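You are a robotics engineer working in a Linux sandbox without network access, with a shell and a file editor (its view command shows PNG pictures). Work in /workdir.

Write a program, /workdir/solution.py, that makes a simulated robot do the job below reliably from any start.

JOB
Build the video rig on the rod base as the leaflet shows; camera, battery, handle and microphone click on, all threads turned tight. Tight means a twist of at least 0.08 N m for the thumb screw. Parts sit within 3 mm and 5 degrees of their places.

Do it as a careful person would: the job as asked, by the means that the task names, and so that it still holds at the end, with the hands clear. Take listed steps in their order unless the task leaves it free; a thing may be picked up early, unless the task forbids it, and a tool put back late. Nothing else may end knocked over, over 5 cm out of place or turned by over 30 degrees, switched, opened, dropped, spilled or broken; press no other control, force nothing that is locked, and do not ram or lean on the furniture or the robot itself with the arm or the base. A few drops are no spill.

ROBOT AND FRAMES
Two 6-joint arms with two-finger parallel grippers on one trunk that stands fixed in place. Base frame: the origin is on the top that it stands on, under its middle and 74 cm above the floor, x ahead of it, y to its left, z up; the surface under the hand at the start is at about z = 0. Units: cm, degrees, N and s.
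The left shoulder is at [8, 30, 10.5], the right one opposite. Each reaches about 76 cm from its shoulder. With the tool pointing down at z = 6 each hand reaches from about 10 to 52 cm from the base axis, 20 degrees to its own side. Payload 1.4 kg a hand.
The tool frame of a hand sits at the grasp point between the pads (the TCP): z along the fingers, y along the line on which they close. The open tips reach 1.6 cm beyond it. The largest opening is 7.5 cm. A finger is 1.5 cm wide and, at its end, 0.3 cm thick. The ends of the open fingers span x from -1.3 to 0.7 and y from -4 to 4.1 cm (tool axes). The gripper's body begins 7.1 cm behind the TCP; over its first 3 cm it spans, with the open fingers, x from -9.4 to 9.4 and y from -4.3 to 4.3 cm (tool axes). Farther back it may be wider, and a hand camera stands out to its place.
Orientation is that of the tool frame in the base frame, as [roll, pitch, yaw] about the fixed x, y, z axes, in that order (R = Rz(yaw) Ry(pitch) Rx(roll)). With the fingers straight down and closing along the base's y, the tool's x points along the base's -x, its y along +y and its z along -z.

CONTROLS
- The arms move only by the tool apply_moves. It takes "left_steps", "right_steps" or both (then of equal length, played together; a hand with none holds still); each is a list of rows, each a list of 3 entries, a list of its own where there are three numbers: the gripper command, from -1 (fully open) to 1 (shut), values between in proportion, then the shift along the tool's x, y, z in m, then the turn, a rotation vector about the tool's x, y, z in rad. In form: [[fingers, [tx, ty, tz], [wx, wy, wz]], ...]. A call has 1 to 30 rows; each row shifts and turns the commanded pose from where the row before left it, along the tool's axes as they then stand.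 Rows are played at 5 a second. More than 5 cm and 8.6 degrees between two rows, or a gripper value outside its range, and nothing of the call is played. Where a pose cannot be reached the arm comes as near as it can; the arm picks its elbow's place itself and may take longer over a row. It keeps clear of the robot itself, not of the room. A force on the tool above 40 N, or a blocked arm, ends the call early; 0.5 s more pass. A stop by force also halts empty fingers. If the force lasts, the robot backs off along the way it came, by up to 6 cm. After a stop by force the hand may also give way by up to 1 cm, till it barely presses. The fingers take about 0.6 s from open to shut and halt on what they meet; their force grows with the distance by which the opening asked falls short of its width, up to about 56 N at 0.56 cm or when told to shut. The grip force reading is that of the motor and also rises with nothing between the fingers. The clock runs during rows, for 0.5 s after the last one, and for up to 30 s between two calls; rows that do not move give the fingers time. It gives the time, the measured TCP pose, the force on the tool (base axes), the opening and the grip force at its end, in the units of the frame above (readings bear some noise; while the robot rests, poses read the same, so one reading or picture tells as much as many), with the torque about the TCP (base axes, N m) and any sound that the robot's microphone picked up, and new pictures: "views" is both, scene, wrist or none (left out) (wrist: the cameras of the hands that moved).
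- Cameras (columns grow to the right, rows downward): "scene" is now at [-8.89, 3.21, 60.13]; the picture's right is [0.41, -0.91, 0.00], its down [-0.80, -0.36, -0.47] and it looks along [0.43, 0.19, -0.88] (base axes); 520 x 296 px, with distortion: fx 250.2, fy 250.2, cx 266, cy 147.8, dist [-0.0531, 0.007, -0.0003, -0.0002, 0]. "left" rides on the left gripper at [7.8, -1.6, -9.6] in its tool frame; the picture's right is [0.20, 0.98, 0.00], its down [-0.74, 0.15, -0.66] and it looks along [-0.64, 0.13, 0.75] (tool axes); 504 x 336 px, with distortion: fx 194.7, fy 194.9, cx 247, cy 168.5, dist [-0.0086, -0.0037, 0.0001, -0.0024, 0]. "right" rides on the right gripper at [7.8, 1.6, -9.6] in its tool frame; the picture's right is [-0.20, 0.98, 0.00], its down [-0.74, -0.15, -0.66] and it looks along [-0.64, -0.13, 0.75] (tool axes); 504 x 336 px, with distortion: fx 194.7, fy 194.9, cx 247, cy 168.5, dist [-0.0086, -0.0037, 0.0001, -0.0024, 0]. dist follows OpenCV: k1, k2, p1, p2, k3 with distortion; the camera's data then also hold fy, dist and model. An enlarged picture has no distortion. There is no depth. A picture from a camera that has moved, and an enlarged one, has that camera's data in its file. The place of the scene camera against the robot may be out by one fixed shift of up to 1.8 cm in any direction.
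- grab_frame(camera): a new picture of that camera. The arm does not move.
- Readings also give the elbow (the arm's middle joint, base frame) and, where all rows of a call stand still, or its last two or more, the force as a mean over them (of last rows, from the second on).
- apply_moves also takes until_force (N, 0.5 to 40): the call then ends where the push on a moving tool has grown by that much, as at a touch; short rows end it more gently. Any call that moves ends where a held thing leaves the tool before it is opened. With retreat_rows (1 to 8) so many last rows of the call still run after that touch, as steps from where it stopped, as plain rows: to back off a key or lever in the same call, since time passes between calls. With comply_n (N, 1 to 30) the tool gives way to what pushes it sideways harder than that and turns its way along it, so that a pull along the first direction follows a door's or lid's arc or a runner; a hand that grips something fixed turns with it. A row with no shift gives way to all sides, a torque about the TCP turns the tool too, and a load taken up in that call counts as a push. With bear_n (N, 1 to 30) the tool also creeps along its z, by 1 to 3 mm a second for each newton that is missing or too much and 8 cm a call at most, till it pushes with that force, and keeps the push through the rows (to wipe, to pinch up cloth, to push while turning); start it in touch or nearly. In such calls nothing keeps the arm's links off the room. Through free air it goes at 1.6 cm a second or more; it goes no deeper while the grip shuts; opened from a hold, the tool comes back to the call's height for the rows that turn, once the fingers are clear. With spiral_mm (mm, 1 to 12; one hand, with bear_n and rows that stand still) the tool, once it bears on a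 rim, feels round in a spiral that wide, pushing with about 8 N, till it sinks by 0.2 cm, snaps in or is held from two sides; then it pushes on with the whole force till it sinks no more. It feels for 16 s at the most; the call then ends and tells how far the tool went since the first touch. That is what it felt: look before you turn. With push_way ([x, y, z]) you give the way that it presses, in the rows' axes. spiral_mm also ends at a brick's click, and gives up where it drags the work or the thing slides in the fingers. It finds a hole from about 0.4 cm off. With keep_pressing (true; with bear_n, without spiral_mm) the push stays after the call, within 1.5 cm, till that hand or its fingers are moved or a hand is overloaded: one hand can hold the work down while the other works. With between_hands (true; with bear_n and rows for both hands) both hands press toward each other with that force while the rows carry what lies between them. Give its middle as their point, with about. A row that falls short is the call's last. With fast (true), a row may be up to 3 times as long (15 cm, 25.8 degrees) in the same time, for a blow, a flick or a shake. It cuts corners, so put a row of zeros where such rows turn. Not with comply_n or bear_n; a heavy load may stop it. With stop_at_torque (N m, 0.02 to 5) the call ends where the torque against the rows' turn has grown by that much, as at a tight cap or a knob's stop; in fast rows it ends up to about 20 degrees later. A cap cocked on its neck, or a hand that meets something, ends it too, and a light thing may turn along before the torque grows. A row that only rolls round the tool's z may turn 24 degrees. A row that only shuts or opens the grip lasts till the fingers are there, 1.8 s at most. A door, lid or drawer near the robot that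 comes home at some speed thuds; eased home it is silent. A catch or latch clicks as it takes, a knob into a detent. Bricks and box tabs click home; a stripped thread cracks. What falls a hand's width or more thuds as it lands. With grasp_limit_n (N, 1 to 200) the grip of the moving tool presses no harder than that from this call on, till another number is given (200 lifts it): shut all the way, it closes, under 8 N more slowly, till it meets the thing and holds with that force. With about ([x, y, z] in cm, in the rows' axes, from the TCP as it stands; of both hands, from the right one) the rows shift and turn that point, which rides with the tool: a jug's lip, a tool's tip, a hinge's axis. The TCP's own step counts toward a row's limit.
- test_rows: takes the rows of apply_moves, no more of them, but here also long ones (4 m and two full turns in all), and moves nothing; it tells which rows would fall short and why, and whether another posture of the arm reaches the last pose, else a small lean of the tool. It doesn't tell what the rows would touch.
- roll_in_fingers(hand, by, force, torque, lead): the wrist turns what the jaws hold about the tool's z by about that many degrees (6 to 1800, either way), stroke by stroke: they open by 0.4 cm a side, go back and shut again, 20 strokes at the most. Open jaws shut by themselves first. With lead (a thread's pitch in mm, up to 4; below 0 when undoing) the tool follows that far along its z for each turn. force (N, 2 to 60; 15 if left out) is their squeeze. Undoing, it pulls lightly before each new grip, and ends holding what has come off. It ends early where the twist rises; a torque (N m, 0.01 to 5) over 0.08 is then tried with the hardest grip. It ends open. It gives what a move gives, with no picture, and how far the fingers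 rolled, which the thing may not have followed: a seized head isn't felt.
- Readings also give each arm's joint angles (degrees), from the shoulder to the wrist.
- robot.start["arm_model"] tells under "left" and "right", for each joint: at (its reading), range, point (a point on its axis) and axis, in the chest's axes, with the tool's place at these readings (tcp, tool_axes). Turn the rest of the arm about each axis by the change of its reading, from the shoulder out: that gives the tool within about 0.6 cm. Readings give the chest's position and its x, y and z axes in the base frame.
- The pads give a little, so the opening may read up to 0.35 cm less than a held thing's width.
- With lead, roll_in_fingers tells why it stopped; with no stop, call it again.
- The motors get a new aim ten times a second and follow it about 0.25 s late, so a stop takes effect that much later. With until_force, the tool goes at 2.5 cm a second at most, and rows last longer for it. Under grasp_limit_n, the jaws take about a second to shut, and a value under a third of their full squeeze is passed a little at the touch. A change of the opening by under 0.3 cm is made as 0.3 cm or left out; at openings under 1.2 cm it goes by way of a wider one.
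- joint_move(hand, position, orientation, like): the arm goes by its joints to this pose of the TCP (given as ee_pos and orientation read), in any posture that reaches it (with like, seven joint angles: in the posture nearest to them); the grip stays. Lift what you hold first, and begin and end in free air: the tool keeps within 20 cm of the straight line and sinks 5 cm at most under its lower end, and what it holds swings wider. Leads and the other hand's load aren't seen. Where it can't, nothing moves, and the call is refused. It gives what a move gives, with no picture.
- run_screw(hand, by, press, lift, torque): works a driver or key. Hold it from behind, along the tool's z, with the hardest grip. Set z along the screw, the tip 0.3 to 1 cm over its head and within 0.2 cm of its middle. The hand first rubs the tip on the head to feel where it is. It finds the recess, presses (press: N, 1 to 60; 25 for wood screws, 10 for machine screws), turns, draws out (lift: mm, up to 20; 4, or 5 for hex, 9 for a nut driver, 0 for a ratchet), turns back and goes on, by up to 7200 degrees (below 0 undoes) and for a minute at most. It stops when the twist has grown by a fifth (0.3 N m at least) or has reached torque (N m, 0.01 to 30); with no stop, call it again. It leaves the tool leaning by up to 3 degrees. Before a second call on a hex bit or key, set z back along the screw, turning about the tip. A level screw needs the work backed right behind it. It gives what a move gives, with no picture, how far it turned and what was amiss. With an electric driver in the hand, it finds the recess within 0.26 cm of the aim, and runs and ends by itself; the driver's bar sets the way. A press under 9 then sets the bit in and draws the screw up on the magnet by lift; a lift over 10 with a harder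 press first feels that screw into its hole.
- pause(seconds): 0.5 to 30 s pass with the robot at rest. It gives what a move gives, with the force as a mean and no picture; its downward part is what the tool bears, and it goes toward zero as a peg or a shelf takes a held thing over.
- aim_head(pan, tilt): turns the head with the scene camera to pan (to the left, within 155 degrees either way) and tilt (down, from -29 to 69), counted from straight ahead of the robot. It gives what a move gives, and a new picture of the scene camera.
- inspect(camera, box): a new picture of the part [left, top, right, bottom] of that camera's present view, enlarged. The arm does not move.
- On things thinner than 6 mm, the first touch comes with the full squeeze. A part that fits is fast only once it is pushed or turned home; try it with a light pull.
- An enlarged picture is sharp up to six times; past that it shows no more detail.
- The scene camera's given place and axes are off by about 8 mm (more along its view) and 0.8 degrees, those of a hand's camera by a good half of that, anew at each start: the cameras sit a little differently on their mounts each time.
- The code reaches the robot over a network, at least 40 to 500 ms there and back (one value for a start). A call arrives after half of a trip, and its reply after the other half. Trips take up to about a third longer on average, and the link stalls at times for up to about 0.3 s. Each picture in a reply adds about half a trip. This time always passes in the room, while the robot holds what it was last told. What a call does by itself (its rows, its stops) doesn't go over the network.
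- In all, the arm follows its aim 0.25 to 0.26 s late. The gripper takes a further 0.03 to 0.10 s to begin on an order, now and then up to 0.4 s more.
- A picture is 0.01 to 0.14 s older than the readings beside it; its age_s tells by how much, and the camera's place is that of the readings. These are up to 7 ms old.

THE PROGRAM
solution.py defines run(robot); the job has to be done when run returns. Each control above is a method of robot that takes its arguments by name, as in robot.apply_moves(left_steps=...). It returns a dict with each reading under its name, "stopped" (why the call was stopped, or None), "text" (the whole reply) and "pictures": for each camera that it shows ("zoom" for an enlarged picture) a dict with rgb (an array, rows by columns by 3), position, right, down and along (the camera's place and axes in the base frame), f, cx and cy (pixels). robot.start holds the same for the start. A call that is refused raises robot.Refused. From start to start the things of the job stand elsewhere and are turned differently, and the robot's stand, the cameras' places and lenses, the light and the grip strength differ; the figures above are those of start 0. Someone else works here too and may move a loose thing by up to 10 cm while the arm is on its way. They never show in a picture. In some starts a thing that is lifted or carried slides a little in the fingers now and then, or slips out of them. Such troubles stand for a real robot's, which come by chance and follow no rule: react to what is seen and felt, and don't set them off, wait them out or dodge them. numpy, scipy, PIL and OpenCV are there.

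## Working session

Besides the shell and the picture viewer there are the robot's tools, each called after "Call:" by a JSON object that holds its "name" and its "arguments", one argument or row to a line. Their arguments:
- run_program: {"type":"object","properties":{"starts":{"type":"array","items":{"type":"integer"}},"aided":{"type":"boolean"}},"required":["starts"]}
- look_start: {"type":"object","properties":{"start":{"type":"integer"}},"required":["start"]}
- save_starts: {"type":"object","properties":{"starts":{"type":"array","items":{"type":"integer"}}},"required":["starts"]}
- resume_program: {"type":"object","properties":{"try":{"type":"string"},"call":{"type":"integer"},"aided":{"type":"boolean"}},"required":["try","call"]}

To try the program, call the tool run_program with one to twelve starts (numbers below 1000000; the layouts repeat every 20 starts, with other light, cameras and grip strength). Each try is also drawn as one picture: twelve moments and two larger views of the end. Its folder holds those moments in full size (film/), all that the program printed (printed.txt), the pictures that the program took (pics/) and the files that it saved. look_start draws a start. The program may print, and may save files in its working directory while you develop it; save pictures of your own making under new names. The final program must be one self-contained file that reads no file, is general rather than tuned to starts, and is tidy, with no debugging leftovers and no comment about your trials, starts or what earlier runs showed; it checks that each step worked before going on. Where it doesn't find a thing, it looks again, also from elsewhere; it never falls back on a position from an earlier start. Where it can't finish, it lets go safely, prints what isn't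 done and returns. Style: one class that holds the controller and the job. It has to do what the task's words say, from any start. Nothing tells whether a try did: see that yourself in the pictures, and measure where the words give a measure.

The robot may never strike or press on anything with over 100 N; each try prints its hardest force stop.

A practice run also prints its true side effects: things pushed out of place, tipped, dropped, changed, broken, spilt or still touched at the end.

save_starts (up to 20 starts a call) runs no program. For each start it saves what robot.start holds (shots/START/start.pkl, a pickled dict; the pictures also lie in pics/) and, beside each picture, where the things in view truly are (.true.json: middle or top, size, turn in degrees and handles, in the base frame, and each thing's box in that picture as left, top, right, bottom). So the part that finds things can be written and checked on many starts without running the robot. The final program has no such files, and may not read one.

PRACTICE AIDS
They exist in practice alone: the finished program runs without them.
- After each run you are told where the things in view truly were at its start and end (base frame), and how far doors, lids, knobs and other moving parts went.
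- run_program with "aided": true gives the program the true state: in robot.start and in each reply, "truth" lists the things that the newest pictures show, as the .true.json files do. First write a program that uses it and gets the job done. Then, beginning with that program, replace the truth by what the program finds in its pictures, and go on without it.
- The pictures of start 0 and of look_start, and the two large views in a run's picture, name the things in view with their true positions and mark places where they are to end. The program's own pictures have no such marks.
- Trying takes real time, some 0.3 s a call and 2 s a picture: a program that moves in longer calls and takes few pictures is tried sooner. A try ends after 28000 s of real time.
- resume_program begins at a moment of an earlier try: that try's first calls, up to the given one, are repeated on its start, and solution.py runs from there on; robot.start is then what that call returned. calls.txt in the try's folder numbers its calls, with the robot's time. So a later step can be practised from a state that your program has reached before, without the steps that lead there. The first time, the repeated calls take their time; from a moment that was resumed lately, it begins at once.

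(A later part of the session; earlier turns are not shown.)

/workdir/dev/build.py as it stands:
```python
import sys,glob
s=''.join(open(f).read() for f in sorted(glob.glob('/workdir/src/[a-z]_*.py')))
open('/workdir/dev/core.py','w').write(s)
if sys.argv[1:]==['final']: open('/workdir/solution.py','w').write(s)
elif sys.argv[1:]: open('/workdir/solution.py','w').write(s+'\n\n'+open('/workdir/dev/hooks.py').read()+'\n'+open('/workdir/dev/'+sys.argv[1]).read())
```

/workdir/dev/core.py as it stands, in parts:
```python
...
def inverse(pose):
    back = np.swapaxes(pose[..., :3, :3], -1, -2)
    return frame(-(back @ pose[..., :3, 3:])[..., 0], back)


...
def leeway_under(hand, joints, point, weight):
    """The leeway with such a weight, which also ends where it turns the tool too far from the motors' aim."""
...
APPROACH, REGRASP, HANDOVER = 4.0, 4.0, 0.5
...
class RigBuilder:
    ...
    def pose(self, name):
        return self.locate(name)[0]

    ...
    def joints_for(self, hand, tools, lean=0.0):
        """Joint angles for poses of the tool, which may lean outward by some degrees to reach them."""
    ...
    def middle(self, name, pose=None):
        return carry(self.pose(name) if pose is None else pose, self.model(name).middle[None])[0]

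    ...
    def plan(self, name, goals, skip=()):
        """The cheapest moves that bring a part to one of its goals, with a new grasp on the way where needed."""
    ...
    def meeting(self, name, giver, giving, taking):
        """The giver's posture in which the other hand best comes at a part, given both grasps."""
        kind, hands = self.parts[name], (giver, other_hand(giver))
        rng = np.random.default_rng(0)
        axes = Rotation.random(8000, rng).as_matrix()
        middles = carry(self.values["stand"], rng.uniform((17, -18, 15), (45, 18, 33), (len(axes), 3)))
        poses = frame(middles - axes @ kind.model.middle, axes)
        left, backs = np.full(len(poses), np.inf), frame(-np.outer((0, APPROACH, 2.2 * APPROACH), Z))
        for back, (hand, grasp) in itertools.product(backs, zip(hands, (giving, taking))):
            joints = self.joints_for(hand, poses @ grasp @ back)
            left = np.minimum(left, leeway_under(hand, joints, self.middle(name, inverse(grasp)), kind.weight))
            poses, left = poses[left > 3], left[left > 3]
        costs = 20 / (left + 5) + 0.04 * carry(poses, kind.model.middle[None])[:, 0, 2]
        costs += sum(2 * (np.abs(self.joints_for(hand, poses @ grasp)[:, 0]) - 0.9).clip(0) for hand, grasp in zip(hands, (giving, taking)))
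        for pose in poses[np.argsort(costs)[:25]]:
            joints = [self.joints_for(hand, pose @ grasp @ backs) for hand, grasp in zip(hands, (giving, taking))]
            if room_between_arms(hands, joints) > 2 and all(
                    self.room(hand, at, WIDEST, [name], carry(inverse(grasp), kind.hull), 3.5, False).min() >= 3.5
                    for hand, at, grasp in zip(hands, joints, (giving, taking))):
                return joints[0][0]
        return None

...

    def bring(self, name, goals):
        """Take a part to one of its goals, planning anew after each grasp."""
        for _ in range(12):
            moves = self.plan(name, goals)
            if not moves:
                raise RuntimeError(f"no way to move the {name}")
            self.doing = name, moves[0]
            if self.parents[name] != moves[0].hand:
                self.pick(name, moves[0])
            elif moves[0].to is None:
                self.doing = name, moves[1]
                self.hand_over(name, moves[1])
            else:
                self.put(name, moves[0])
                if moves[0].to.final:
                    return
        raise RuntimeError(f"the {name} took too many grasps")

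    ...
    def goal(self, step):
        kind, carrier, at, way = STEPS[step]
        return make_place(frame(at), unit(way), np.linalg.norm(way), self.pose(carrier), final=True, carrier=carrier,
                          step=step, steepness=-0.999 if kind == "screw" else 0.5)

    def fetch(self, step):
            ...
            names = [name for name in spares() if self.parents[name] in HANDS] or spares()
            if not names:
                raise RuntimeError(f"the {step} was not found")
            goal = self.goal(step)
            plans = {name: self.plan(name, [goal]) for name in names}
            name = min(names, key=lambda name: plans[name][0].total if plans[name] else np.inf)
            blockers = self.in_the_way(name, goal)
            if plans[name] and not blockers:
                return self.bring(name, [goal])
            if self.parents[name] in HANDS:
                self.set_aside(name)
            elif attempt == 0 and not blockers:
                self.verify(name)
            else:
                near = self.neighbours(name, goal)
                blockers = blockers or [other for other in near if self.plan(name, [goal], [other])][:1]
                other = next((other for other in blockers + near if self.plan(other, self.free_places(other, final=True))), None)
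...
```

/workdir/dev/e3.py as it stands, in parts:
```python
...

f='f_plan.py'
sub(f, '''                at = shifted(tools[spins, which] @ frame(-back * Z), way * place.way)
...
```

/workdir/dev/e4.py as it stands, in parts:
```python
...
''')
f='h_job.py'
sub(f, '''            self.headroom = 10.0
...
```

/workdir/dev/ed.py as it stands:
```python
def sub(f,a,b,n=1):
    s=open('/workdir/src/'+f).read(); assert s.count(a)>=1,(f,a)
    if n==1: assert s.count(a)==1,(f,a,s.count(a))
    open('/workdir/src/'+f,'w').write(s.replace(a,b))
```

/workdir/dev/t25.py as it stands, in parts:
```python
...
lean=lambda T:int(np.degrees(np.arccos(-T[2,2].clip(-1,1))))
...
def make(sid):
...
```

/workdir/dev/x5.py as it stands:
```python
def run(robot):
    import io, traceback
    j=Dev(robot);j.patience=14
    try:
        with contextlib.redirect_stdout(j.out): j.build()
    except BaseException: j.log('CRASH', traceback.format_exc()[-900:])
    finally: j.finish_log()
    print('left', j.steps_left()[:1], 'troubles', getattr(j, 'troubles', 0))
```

```bash
cd /workdir/dev; cat > e5.py <<'E'
from ed import sub
f='f_plan.py'
sub(f, '''        for back, (hand, grasp) in itertools.product(backs, zip(hands, (giving, taking))):
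            joints = self.joints_for(hand, poses @ grasp @ back)
            left = np.minimum(left, leeway_under(hand, joints, self.middle(name, inverse(grasp)), kind.weight))
''', '''        for (back, weight), (hand, grasp) in itertools.product(zip(backs[::-1], (0, 0, kind.weight)), zip(hands, (giving, taking))):
            joints = self.joints_for(hand, poses @ grasp @ back)
            left = np.minimum(left, leeway_under(hand, joints, self.middle(name, inverse(grasp)), weight))
''')
f='h_job.py'
sub(f, '''    def bring(self, name, goals):
        """Take a part to one of its goals, planning anew after each grasp."""
        for _ in range(12):
            moves = self.plan(name, goals)
''', '''    def bring(self, name, goals, moves=None):
        """Take a part to one of its goals, planning anew after each grasp."""
        for count in range(12):
            moves = moves if moves and not count else self.plan(name, goals)
''')
sub(f, 'return self.bring(name, [goal])', 'return self.bring(name, [goal], plans[name])')
E
python3 e5.py; python3 build.py; cat > t31.py <<'E'
from t25 import *
import core
def show(j,name,p):
    if not p: return 'FAIL'
    return f'{lean(j.pose(name) @ p[0].grasp)}>' + ' '.join(m.hand[0] + ('H' if m.to is None else ('' if m.to.final else 'S' if m.to.depth else 'T') + str(lean(m.to.pose @ m.turn @ m.grasp)))+f'[{m.grasp[1,3]:.0f}]' for m in p) + f':{p[0].total-REGRASP*len(p):.1f}'
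if __name__=='__main__':
  for sid in sorted({d['id'] for d in db}):
    j,ds=make(sid);out=[]
    for n in list(j.parts):
        if n.startswith(('rod','thumb','lens')): del j.parts[n]
    for md in (7,99):
        core.MOST_DROOP=md;t=time.time()
        out.append(show(j,'camera',j.plan('camera',[j.goal('camera')]))+f' {time.time()-t:.0f}s')
    print(sid,out,flush=True)
E
timeout 570 python3 t31.py
```

```text
017_start0 ['3>rH[5] l0[2]:3.9 1s', '31>rH[5] l7[2]:3.6 0s']
018_start2 ['46>lH[6] r52[2]:3.6 1s', '44>lH[6] r52[2]:3.0 1s']
019_start1 ['33>rH[6] l15[2]:3.8 2s', '33>rH[5] l7[2]:3.0 1s']
019_start3 ['14>rH[6] l30[2]:4.1 2s', '32>rH[5] l22[2]:3.2 1s']
019_start4 ['33>lH[5] rT22[2] l37[2]:3.9 12s', '33>lH[8] r15[2]:5.1 4s']
019_start5 ['4>lH[5] rT7[2] l30[2]:4.9 8s', '45>lT64[6] rT15[2] l30[2]:4.1 11s']
019_start6 ['45>lH[9] r60[5]:10.9 6s', '47>lH[9] r15[2]:7.4 1s']
019_start8 ['16>rH[6] l30[2]:4.0 2s', '16>rH[6] l30[2]:4.0 2s']
019_start9 ['21>rH[6] l22[2]:4.3 1s', '21>rH[6] l22[2]:4.3 1s']
```

```bash
cd /workdir/dev; python3 build.py x5.py; python3 -m pyflakes core.py 2>/dev/null | head; cat sm.sh dt.sh
```

```text
#!/bin/bash
# usage: sm.sh RUN_startS [from] [to] : short story of a run
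awk -v n=${2:-0} -v m=${3:-99999} '{split($1,a,"[");if(a[2]+0>=n&&a[2]+0<=m)print}' /workdir/runs/$1/log.txt | grep -E "TROUBLE|FORGET|DONE|PICK|PUT|identify.*True" | sed -E "s/ +/ /g; s/ [0-9]+s [0-9]+r\]/]/; s/'(fit|wrapped|fetch|bring)', //g; s/ grasp \[.*//; s/(PUT.*) \[.*/\1/; s/thumb screw/scr/g; s/(identify [a-z 12]+) \[.*True/\1/; s/the commanded pose is now the measured one//" | cut -c1-150
#!/bin/bash
# usage: dt.sh RUN_startS from to [width]: details
awk -v n=$2 -v m=$3 '{split($1,a,"[");if(a[2]+0>=n&&a[2]+0<=m)print}' /workdir/runs/$1/log.txt | grep -v -E "see [a-z]+:(bench|base) (share|FAILED)|route |CHECKPOINT" | sed -E 's/ +/ /g; s/ [0-9]+s [0-9]+r\]/]/; s/surprise/sur/; s/ off [0-9.]+px//; s/thumb screw/scr/g; s/\[ /[/g; s/ \]/]/g' | cut -c1-${4:-170}
```

Call:
{"name": "run_program", "arguments": {
  "starts": [3,5],
  "aided": true
}}

```text
start 3: the program ran to its end; ended at 2964 s after 1055 calls; force stops 0; side effects: none; picture: runs/046_start3/film.png
truly, at the start (base frame, cm): rig rod middle [21.8, 20.7, 1.5], turned 101.0 degrees; rig rod middle [47.3, 27.5, 1.5], turned 5.0 degrees; lens support middle [31.9, 8.6, 2.8], turned 10.0 degrees; matte box hood middle [23.4, 38.4, 6.1], turned -102.0 degrees; orange filter slide middle [43.0, 12.8, 5.8], turned -90.0 degrees; green filter slide middle [43.0, 7.2, 5.8], turned -90.0 degrees; thumb screw middle [46.4, 19.4, 1.8], turned -55.0 degrees; thumb screw middle [51.1, -5.5, 1.3], turned -3.0 degrees; box camera middle [21.6, -31.7, 3.6], turned 103.0 degrees; block battery middle [43.8, -32.0, 2.8], turned -136.0 degrees; top handle middle [45.5, -40.9, 2.1], turned -160.0 degrees; rig microphone middle [41.9, -18.4, 2.2], turned 28.0 degrees; blue lead middle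 [42.0, 46.0, 0.3]; white lead middle [42.0, -48.0, 0.3]; red lead middle [42.0, 50.0, 0.3]; green lead middle [42.0, -51.5, 0.3]
truly, at the end (base frame, cm): rig rod middle [33.0, 2.5, 2.9], turned 89.0 degrees; rig rod middle [27.0, 2.5, 2.9], turned -91.0 degrees; lens support middle [30.0, 3.4, 3.6], turned 90.0 degrees; matte box hood middle [30.2, 9.0, 6.8], turned -91.0 degrees; orange filter slide middle [30.2, 8.5, 9.3], turned -92.0 degrees; green filter slide middle [30.1, 6.7, 9.3], turned -91.0 degrees; thumb screw middle [27.0, -0.6, 5.2], turned -140.0 degrees; box camera middle [30.0, -3.3, 8.1], turned -90.0 degrees; block battery middle [30.0, -14.1, 8.0], turned -90.0 degrees; top handle middle [30.0, -7.2, 14.4], turned -90.0 degrees; rig microphone middle [30.0, -7.8, 19.1], turned -88.0 degrees
left [] troubles 2

start 5: the program ran to its end; ended at 970 s after 418 calls; force stops 1, the hardest at 43 N; side effects: rig rod0 is still touched; rig base is still touched; picture: runs/046_start5/film.png
truly, at the start (base frame, cm): rig rod middle [22.6, 33.3, 1.5], turned -141.0 degrees; rig rod middle [46.4, 55.6, 1.5], turned -164.0 degrees; lens support middle [24.4, 23.4, 2.8], turned 89.0 degrees; matte box hood middle [22.9, 54.4, 6.1], turned 61.0 degrees; orange filter slide middle [43.0, 32.8, 5.8], turned -90.0 degrees; green filter slide middle [43.0, 27.2, 5.8], turned -90.0 degrees; thumb screw middle [48.0, 20.9, 1.8], turned -170.0 degrees; thumb screw middle [39.3, 8.7, 1.8], turned -90.0 degrees; box camera middle [12.7, -12.1, 2.8], turned 71.0 degrees; block battery middle [43.5, -16.0, 2.8], turned 179.0 degrees; top handle middle [37.0, -8.0, 3.8], turned -90.0 degrees; rig microphone middle [40.0,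 15.9, 2.0], turned -108.0 degrees; white lead middle [42.0, -28.0, 0.3]; green lead middle [42.0, -31.5, 0.3]; yellow lead middle [42.0, -35.0, 0.3]; video rig work board middle [35.5, 18.5, 1.5], turned -90.0 degrees
truly, at the end (base frame, cm): rig rod middle [33.0, 28.6, 6.0], turned -88.0 degrees; lens support middle [24.4, 23.4, 2.8], turned 88.0 degrees; matte box hood middle [22.9, 54.4, 6.1], turned 61.0 degrees; orange filter slide middle [43.0, 32.8, 5.8], turned -90.0 degrees; green filter slide middle [43.0, 27.2, 5.8], turned -90.0 degrees; thumb screw middle [48.0, 20.9, 1.8], turned -170.0 degrees; thumb screw middle [39.3, 8.7, 1.8], turned -90.0 degrees; box camera middle [12.7, -12.1, 2.8], turned 71.0 degrees; block battery middle [43.5, -16.0, 2.8], turned 179.0 degrees; top handle middle [37.0, -8.0, 3.8], turned -90.0 degrees; rig microphone middle [40.0, 16.0, 2.0], turned -108.0 degrees; video rig work board middle [35.5, 18.5, 1.5], turned -90.0 degrees; rod base middle [30.0, 12.0, 2.8], turned -90.0 degrees; video rig leaflet middle [63.3, 27.2, 13.3], turned -93.0 degrees; blue lead middle [42.0, 66.0, 0.3]; red plug middle [25.0, 70.0, 0.6], turned -90.0 degrees
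left ['far rod'] troubles 11
```

```bash
cd /workdir; dev/sm.sh 046_start5 | grep -v identify | head -30; echo; grep -E "TROUBLE|resync|ACROSS|FORGET|VERIFY|snap|pop" runs/046_start3/log.txt | sed -E 's/ +/ /g' | cut -c1-190 | head -50
```

```text
[55] PICK rod 2 left w 1.5
[68] PUT rod 2 left far rod
[173] TROUBLE the rod 2 did not go in ['put', 'put', 'enter']
[180] PUT rod 2 left far rod
[278] TROUBLE the rod 2 did not go in ['put', 'put', 'enter']
[283] PUT rod 2 left None
[306] PICK rod 2 left w 1.5
[322] PUT rod 2 left far rod
[342] TROUBLE out of the left arm's reach ['put', 'put', 'finish', 'deepen', 'advance', 'advance', 'line']
[347] TROUBLE out of the left arm's reach ['adjust', 'finish', 'deepen', 'advance', 'advance', 'line']
[354] TROUBLE IN RECOVER a move was stopped: stopped in row 18 (left hand): the force on the tool passed its limit at 43 N (the readings are from afte
[361] TROUBLE no way to move the rod 2 ['set_aside', 'bring']
[366] TROUBLE IN RECOVER no way to move the rod 2
[373] TROUBLE no way to move the rod 2 ['set_aside', 'bring']
[378] TROUBLE IN RECOVER no way to move the rod 2
[378] TROUBLE no way to move the rod 2 ['stand_down', 'set_aside', 'bring']
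[383] TROUBLE no way to move the rod 2 ['stand_down', 'set_aside', 'bring']
[388] TROUBLE IN RECOVER no way to move the rod 2
[393] TROUBLE no way to move the rod 2 ['stand_down', 'set_aside', 'bring']
[398] TROUBLE IN RECOVER no way to move the rod 2
[403] TROUBLE no way to move the rod 2 ['stand_down', 'set_aside', 'bring']
[408] TROUBLE IN RECOVER no way to move the rod 2
[413] TROUBLE no way to move the rod 2 ['stand_down', 'set_aside', 'bring']
[418] TROUBLE IN RECOVER no way to move the rod 2

[2 15s 15r] resync left None [ 0.27 -0.06 1.12 -0.17 -0.08 0.45]
[3 21s 18r] resync right None [ 0.06 0.18 -1.03 0.1 0.41 -0.09]
[23 106s 168r] resync left None [-0.63 -0.83 1.72 -0.47 -0.15 -0.54]
[36 151s 205r] resync left None [ 0.63 -0.13 1.01 -0.9 -0.02 0.32]
[37 156s 208r] resync left None [-0.25 0.22 -1.14 1.16 -0.27 0.1 ]
[180 561s 706r] resync left None [-0.36 0.3 -1.3 0.29 0.01 -0.28]
[200 613s 763r] resync right None [ 0.23 0.45 -1.03 -0.04 0.17 -0.08]
[202 619s 771r] TROUBLE the thumb screw 1 is not where it was ['fit', 'fit', 'fetch', 'bring', 'hand_over', 'pick', 'pick', 'seize']
[210 635s 793r] resync right None [ 0.56 -0.63 1.57 -0.84 0.04 0.42]
[211 640s 798r] resync right None [-0.28 0.84 -1.71 0.77 -0.18 0.02]
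[220 662s 828r] TROUBLE the thumb screw 1 is not where it was ['fit', 'fit', 'fetch', 'bring', 'hand_over', 'pick', 'pick', 'seize']
[389 1190s 1539r] resync left None [ 0.09 -0.8 1.43 -0.93 0.24 -0.09]
[390 1196s 1542r] resync left None [ 0.03 -1.37 2.58 -1.16 -0.38 0.2 ]
[392 1208s 1548r] resync left None [ 0.07 0.84 -1.2 0.65 -0.06 0.18]
[410 1277s 1637r] resync right thumb screw 1 [ 0.05 0.05 -0.53 1.11 0.16 -0.07]
[415 1294s 1656r] resync left None [ 0.12 0.28 0.63 -1.04 -0.1 0.46]
[427 1319s 1679r] resync right None [ 0.19 0.06 0.5 -1.67 0.14 0.54]
[443 1357s 1731r] resync left thumb screw 1 [ 0. 0.52 -0.66 0.29 -0.13 1.94]
[449 1376s 1754r] resync left None [-0.29 -0.13 0.37 -0.27 -0.12 -1.96]
[551 1705s 2131r] resync left None [-0.33 0.04 0.78 -1.07 -0.03 -0.36]
[568 1747s 2181r] resync right camera [ 0.15 -0.69 0.41 -1.14 0.56 1.07]
[586 1800s 2240r] resync right None [-0.35 0. -0.94 1.28 -1.19 -0.51]
[624 1891s 2350r] play left 6 {} lag [ 0.16 5.61 3.65 3.13 3.89 -0.78] F [0.3, -1.0, 19.0] w 0.0 ['heard: snap']
[703 2065s 2564r] resync left None [ 0.38 -0.9 1.76 -0.82 0.2 0.12]
[743 2150s 2669r] ACROSS green filter
[749 2179s 2700r] resync right None [-0.17 -0.7 1.15 -0.12 0.15 -0. ]
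[866 2449s 3002r] play right 6 {} lag [ 0.12 2.66 2.44 -0.7 1.84 -0.03] F [-0.3, -0.2, 14.5] w 0.0 ['heard: snap']
[935 2630s 3217r] resync left None [ 0.16 -0.6 1.62 -0.62 0.16 -0.07]
[937 2642s 3224r] resync right None [-0.15 -0.36 1.27 -0.7 0.53 -0.11]
[947 2662s 3246r] play right 6 {} lag [-0.01 3.17 2.62 2.6 2.19 -0.56] F [-1.0, -0.4, 11.8] w 0.0 ['heard: snap']
[973 2741s 3338r] resync right microphone [-0.04 0.2 -0.13 -1.12 -0.07 0.25]
[993 2795s 3399r] resync right None [-0.21 0.78 -1.54 0.87 0.42 -0.15]
[1019 2852s 3479r] resync left None [ 0.07 -0.13 0.12 -1.18 0.25 0.4 ]
[1027 2885s 3505r] resync right None [ 0.11 0.42 -0.82 1. -0.07 -0.1 ]
[1028 2891s 3508r] resync right None [ 0.65 -0.23 1.17 -1.01 0.73 0.47]
[1039 2913s 3531r] play right 6 {} lag [0.01 4. 4.37 9.05 8.61 0.29] F [-0.1, 0.4, 17.5] w 1.04 ['heard: snap']
[1049 2945s 3559r] VERIFY hood True [-0.08 13.79 1.78 -0.01 0.02 -0.03] error 0.69 [([30.2, 9.0, 6.8], -91.0, 1)]
[1051 2948s 3563r] VERIFY green filter True [-0.07 14.54 4.68 -0.02 0.02 -0.03] error 0.35 [([30.1, 6.7, 9.3], -91.0, 1)]
[1053 2951s 3566r] VERIFY orange filter True [ 0.09 16.4 4.65 -0.02 0.02 -0.03] error 0.25 [([30.2, 8.5, 9.3], -92.0, 1)]
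```

View /workdir/runs/046_start3/film.png

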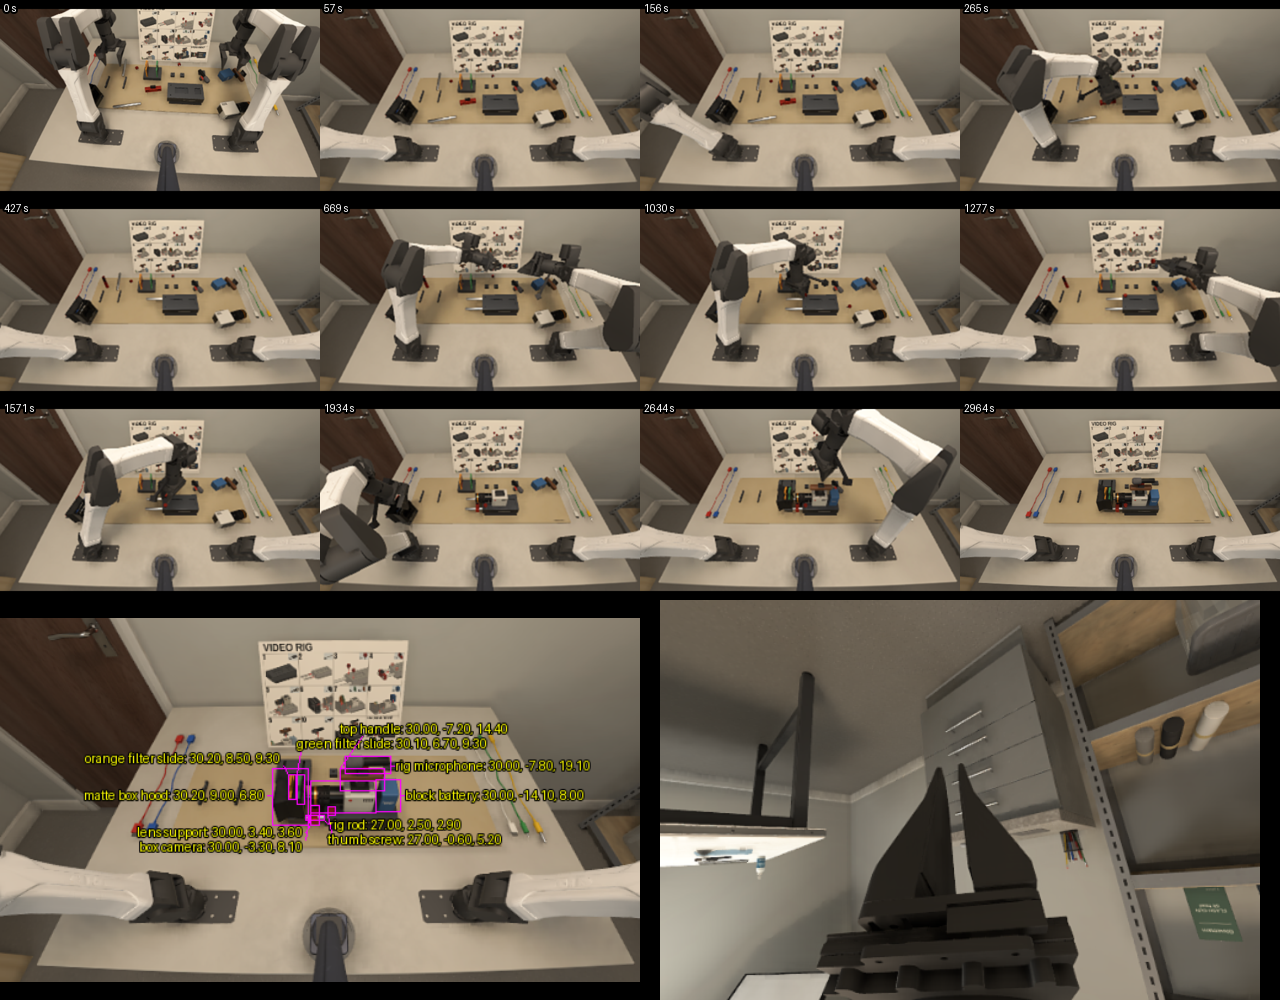

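```bash
cd /workdir; dev/dt.sh 046_start5 55 112 175 | head -70
```

```text
[55] PLAN rod 1 5.2s 6>l7:2.3
[55] PLAN rod 2 5.4s 0>l0:1.9
[55] PICK rod 2 left w 1.5 grasp [0. -1.5 1.2] [0. -0. -1.]
[56] play left 1 {} lag [0.2 -0.01 0.11 0.12 -0.06 0.2] F [-0.3, 1.4, 1.2] w 2.65 []
[59] see left:rod 2 share 0.81 n 134 sur 0.9 moved 0.11cm 0.2deg colour 0.79
[61] see left:rod 2 share 0.81 n 129 sur 0.3 moved 0.04cm 0.1deg colour 0.79
[63] settle in 1 [-0.04 -0.01 0.02] 0.05
[64] play left 1 {'grasp_limit_n': 200} lag [-0.08 0.13 -0.06 -0.01 -0.05 0.08] F [0.7, 0.9, 1.0] w 1.38 []
[67] see left:rod 2 share 0.79 n 93 sur 1.3 moved 0.14cm 2.1deg colour 0.79
[68] see scene:rod 2 share 0.78 n 86 sur 7.0 moved 0.18cm 1.5deg colour 0.83
[68] PLAN rod 2 5.9s 0>l0:0.2
[68] PUT rod 2 left far rod [3. 10.5 3. 0. 0. -0.]
[71] see left:rod 2 share 0.95 n 100 sur 19.7 moved 0.65cm 6.7deg colour 0.72
[72] see scene:rod 2 FAILED n 105
[74] settle in 2 [-0.1 -0.15 -0.] 0.18
[76] see left:rod 2 share 0.94 n 92 sur 2.1 moved 0.08cm 0.6deg colour 0.74
[77] see scene:rod 2 FAILED n 91
[78] settle in 1 [0.02 0.06 0.05] 0.08
[79] advance to 4.85 got 5.33 lag [-0.28 0.12 0.03 0.07 0.96 0.04] F [-0.9, 2.1, -0.4] side [-0. -0.03 -0.05] [0.97 0. 0.42]
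[82] see left:rod 2 share 0.93 n 96 sur 1.0 moved 0.06cm 0.3deg colour 0.74
[83] see scene:rod 2 FAILED n 77
[86] settle in 2 [-0.05 -0.05 -0.01] 0.07
[87] advance to 4.85 got 5.35 lag [-0.42 0.11 0.29 -0.14 0.76 -0.18] F [0.8, 2.7, 0.7] side [0.05 -0.02 0.07] [0.78 -0.1 0.34]
[90] see left:rod 2 share 0.96 n 85 sur 0.7 moved 0.02cm 0.6deg colour 0.75
[91] see scene:rod 2 FAILED n 82
[92] ACROSS rod 2
[97] see right:rod 2 FAILED n 113
[102] see left:rod 2 share 0.95 n 92 sur 0.8 moved 0.09cm 0.4deg colour 0.76
[103] see scene:rod 2 FAILED n 93
[106] settle in 3 [-0.03 -0.06 0.04] 0.08
[107] advance to 4.85 got 5.26 lag [-0.33 0.06 0.05 0.18 0.59 -0.22] F [1.6, 0.2, -0.1] side [0.05 -0.02 -0.03] [0.62 -0.17 0.21]
[110] see left:rod 2 share 0.96 n 85 sur 0.6 moved 0.03cm 0.4deg colour 0.75
[111] see scene:rod 2 FAILED n 81
```

```bash
cd /workdir; python3 dev/ov.py 046_start5 67-72 76-77 97-97; cat dev/ov.py | head -20
```

```text
8 pictures
import sys,glob,cv2,numpy as np
run=glob.glob(f'/workdir/runs/{sys.argv[1]}*')[0];a=sys.argv[2:]
fs=sorted(glob.glob(run+'/ov/*.jpg'));num=lambda f:int(f[-8:-4])
sel=[]
for x in a:
    if '-' in x: lo,hi=map(int,x.split('-'));sel+=[f for f in fs if lo<=num(f)<=hi]
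    else: sel+=[f for f in fs if num(f)==int(x)]
n=len(sel);cols=1 if n==1 else 2 if n<=4 else 3 if n<=9 else 4;w=min(1040,1500//cols);h=w*2//3
M=np.zeros((h*((n+cols-1)//cols),w*cols,3),np.uint8)
for k,f in enumerate(sel):
    i=cv2.imread(f);s=min(w/i.shape[1],h/i.shape[0]);i=cv2.resize(i,None,fx=s,fy=s,interpolation=cv2.INTER_AREA)[:h,:w];M[k//cols*h:k//cols*h+i.shape[0],k%cols*w:k%cols*w+i.shape[1]]=i
cv2.imwrite('/tmp/ov.png',M);print(n,'pictures')
```

View /tmp/ov.png

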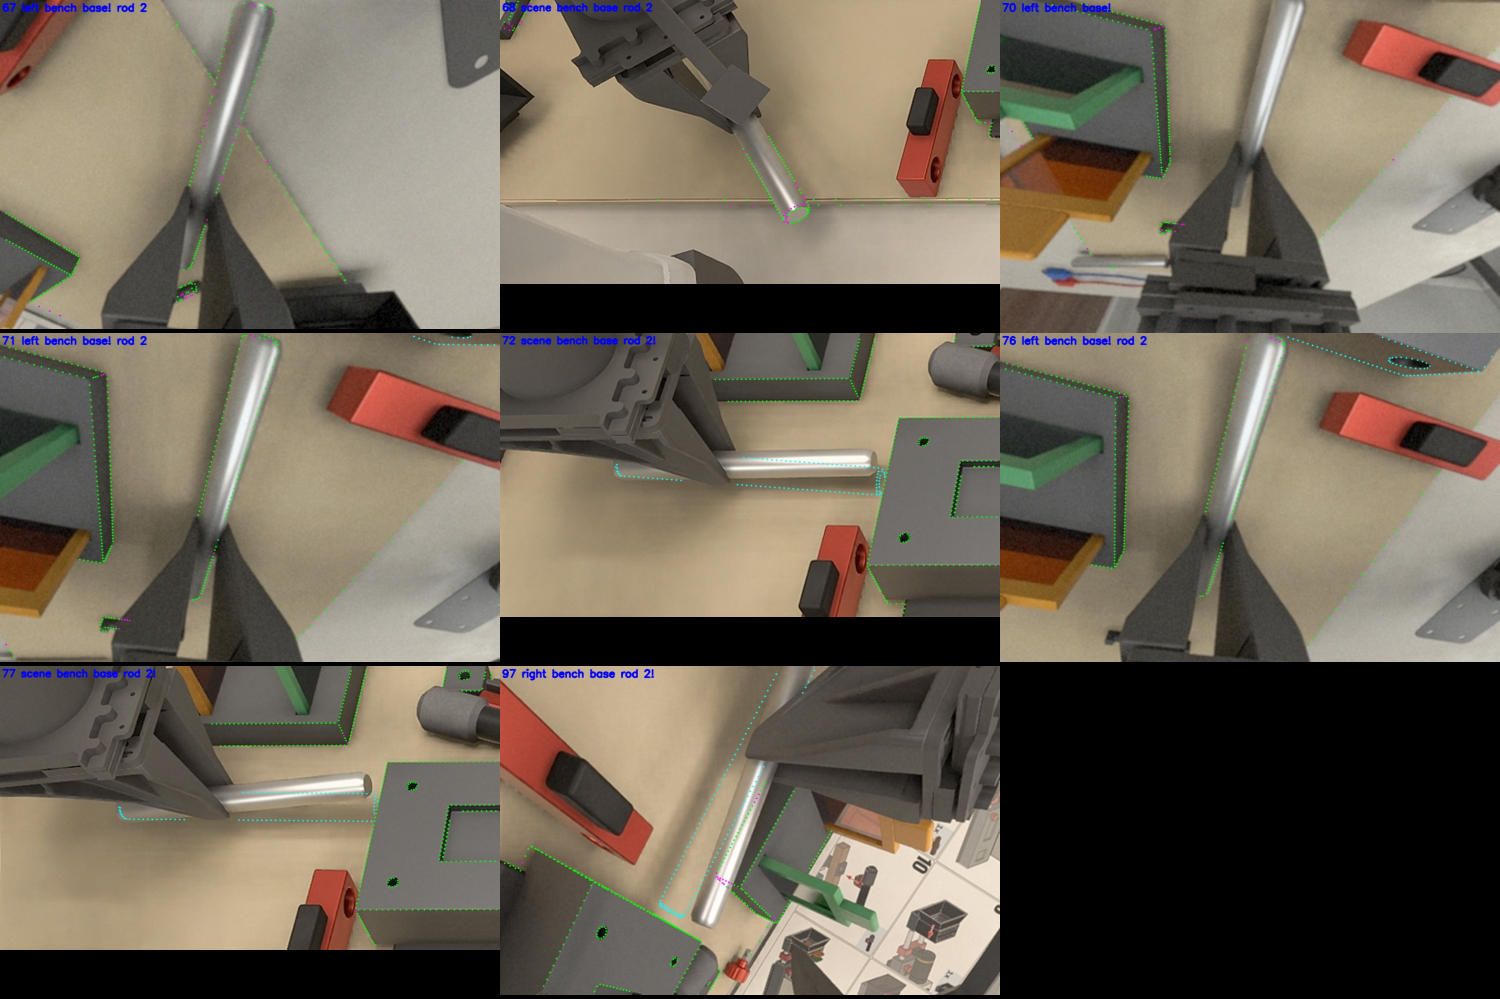

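```bash
cd /workdir/dev; cat t24.py | head -30; python3 t24.py 046_start5 66 78 rod left 2>&1 | cut -c1-220 | head -20; cd ..; python3 dev/ov.py 046_start5 67 71
```

```text
import pickle,sys,glob
log=pickle.load(open(glob.glob(f'/workdir/runs/{sys.argv[1]}*')[0]+'/calls.pkl','rb'));a,b=int(sys.argv[2]),int(sys.argv[3]);word=sys.argv[4]
for n,name,k,r in log:
    if a<=n<=b:
        t=[(t['name'][:8],t['centre'],t['yaw'],t['tilt']) for t in r.get('truth') or [] if any(w in t['name'] for w in word.split(','))]
        h=sys.argv[5] if len(sys.argv)>5 else 'left'
        print(n,name[:8],r.get('t'),r.get(h+'_ee_pos'),r.get(h+'_orientation'),r.get(h+'_grip_width'),t)
66 apply_mo 257.0 [23.68, 34.65, 6.3] [-178.1, 3.2, -141.6] 1.38 [('rig rod', [22.5, 33.3, 5.0], -140.0, 0), ('rig rod', [46.4, 55.6, 1.5], -164.0, 0), ('rod base', [30.0, 12.0, 2.8], -90.0, 0)]
67 inspect None None None None [('rig rod', [22.5, 33.3, 5.0], -140.0, 0), ('rig rod', [46.4, 55.6, 1.5], -164.0, 0), ('rod base', [30.0, 12.0, 2.8], -90.0, 0)]
68 inspect None None None None [('rig rod', [22.5, 33.3, 5.0], -140.0, 0), ('rig rod', [46.4, 55.6, 1.5], -164.0, 0), ('rod base', [30.0, 12.0, 2.8], -90.0, 0)]
69 apply_mo 266.5 [32.88, 31.03, 4.52] [-176.3, -0.1, -90.8] 1.38 [('rig rod', [32.8, 29.5, 3.1], -89.0, 1), ('rig rod', [46.4, 55.6, 1.5], -164.0, 0), ('rod base', [30.0, 12.0, 2.8], -90.0, 0)]
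70 grab_fra None None None None [('rig rod', [32.8, 29.5, 3.1], -89.0, 1), ('rig rod', [46.4, 55.6, 1.5], -164.0, 0), ('rod base', [30.0, 12.0, 2.8], -90.0, 0)]
71 inspect None None None None [('rig rod', [32.8, 29.5, 3.1], -89.0, 1), ('rig rod', [46.4, 55.6, 1.5], -164.0, 0), ('rod base', [30.0, 12.0, 2.8], -90.0, 0)]
72 inspect None None None None [('rig rod', [32.8, 29.5, 3.1], -89.0, 1), ('rig rod', [46.4, 55.6, 1.5], -164.0, 0), ('rod base', [30.0, 12.0, 2.8], -90.0, 0)]
73 apply_mo 271.3 [33.0, 30.91, 4.94] [-176.7, -6.8, -89.7] 1.38 [('rig rod', [33.1, 29.0, 3.7], -88.0, 7), ('rig rod', [46.4, 55.6, 1.5], -164.0, 0), ('rod base', [30.0, 12.0, 2.8], -90.0, 0)]
74 apply_mo 274.1 [32.97, 30.57, 4.99] [-176.0, -6.9, -90.5] 1.38 [('rig rod', [33.0, 28.8, 3.8], -89.0, 7), ('rig rod', [46.4, 55.6, 1.5], -164.0, 0), ('rod base', [30.0, 12.0, 2.8], -90.0, 0)]
75 grab_fra None None None None [('rig rod', [33.0, 28.8, 3.8], -89.0, 7), ('rig rod', [46.4, 55.6, 1.5], -164.0, 0), ('rod base', [30.0, 12.0, 2.8], -90.0, 0)]
76 inspect None None None None [('rig rod', [33.0, 28.8, 3.8], -89.0, 7), ('rig rod', [46.4, 55.6, 1.5], -164.0, 0), ('rod base', [30.0, 12.0, 2.8], -90.0, 0)]
77 inspect None None None None [('rig rod', [33.0, 28.8, 3.8], -89.0, 7), ('rig rod', [46.4, 55.6, 1.5], -164.0, 0), ('rod base', [30.0, 12.0, 2.8], -90.0, 0)]
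78 apply_mo 279.7 [32.91, 30.35, 5.06] [-176.1, -7.7, -90.2] 1.38 [('rig rod', [33.0, 28.5, 3.9], -88.0, 8), ('rig rod', [46.4, 55.6, 1.5], -164.0, 0), ('rod base', [30.0, 12.0, 2.8], -90.0, 0)]
2 pictures
```

View /tmp/ov.png

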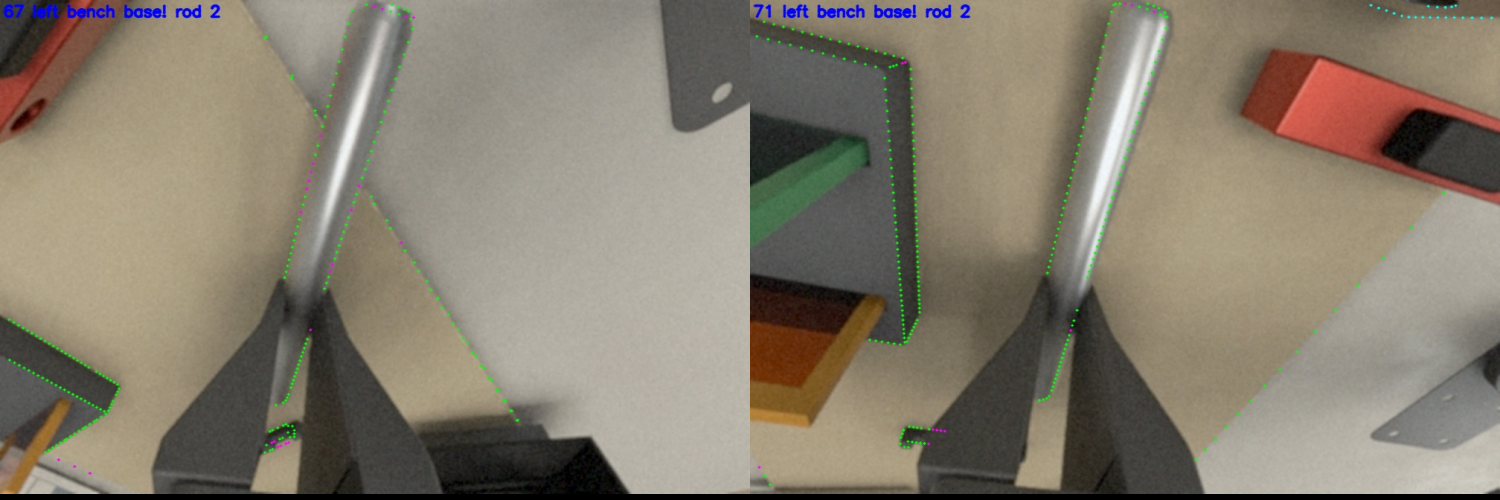

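```bash
cd /workdir/dev; cat replay.py | head -40; ls ../runs/046_start5/pics | sed -n 60,70p; ls ../runs/046_start5/ck | sort -n | sed -n 1,20p | tr '\n' ' '; du -sh ../runs; df -h /workdir | tail -1
```

```text
import pickle,glob,json,os,sys,numpy as np
from PIL import Image
class Replay:
    class Refused(Exception): pass
    def __init__(s,run,n):
        s.dir=glob.glob(f'/workdir/runs/{run}*')[0];s.log=pickle.load(open(s.dir+'/calls.pkl','rb'));s.start={'truth':[]}
        pics=sorted(glob.glob(s.dir+'/pics/*.png'),key=lambda f:int(os.path.basename(f).split('_')[0]))
        calls=[c[0] for c in s.log if c[1] in('grab_frame','inspect','aim_head')]
        s.pic=dict(zip(calls,pics[-len(calls):]));s.n=n;s.by={c[0]:c for c in s.log}
    def __getattr__(s,name):
        def call(**k):
            s.n+=1;c=s.by[s.n];assert c[1]==name,(s.n,c[1],name);r=dict(c[3]);r['pictures']={}
            if s.n in s.pic:
                f=s.pic[s.n];d=json.load(open(f[:-4]+'.json'));d['rgb']=np.array(Image.open(f).convert('RGB'));d.setdefault('f',d.get('fx'))
                r['pictures']={os.path.basename(f)[:-4].split('_')[1]:d}
            return r
        return call
def load(run,n):
    os.makedirs('/tmp/rp',exist_ok=True);os.chdir('/tmp/rp')
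    g={};exec(open('/workdir/dev/core.py').read()+open('/workdir/dev/hooks.py').read(),g)
    r=Replay(run,n);j=g['Dev'](r,f'{r.dir}/ck/{n}.pkl');j.out=sys.stdout;j.checkpoint=lambda tag:None
    return j,r,g
def skip(j,r):
    "play the next logged move without planning it"
    c=r.by[r.n+1];j.note(getattr(j.robot,c[1])(**c[2]))
070_right.png
072_right.json
072_right.png
076_zoom.json
076_zoom.png
077_zoom.json
077_zoom.png
082_zoom.json
082_zoom.png
085_zoom.json
085_zoom.png
51.pkl 52.pkl 55.pkl 56.pkl 57.pkl 59.pkl 61.pkl 62.pkl 63.pkl 64.pkl 65.pkl 68.pkl 72.pkl 73.pkl 77.pkl 78.pkl 79.pkl 83.pkl 84.pkl 85.pkl 4.3G	../runs
/dev/vda        252G  5.9G   76G   8% /
```

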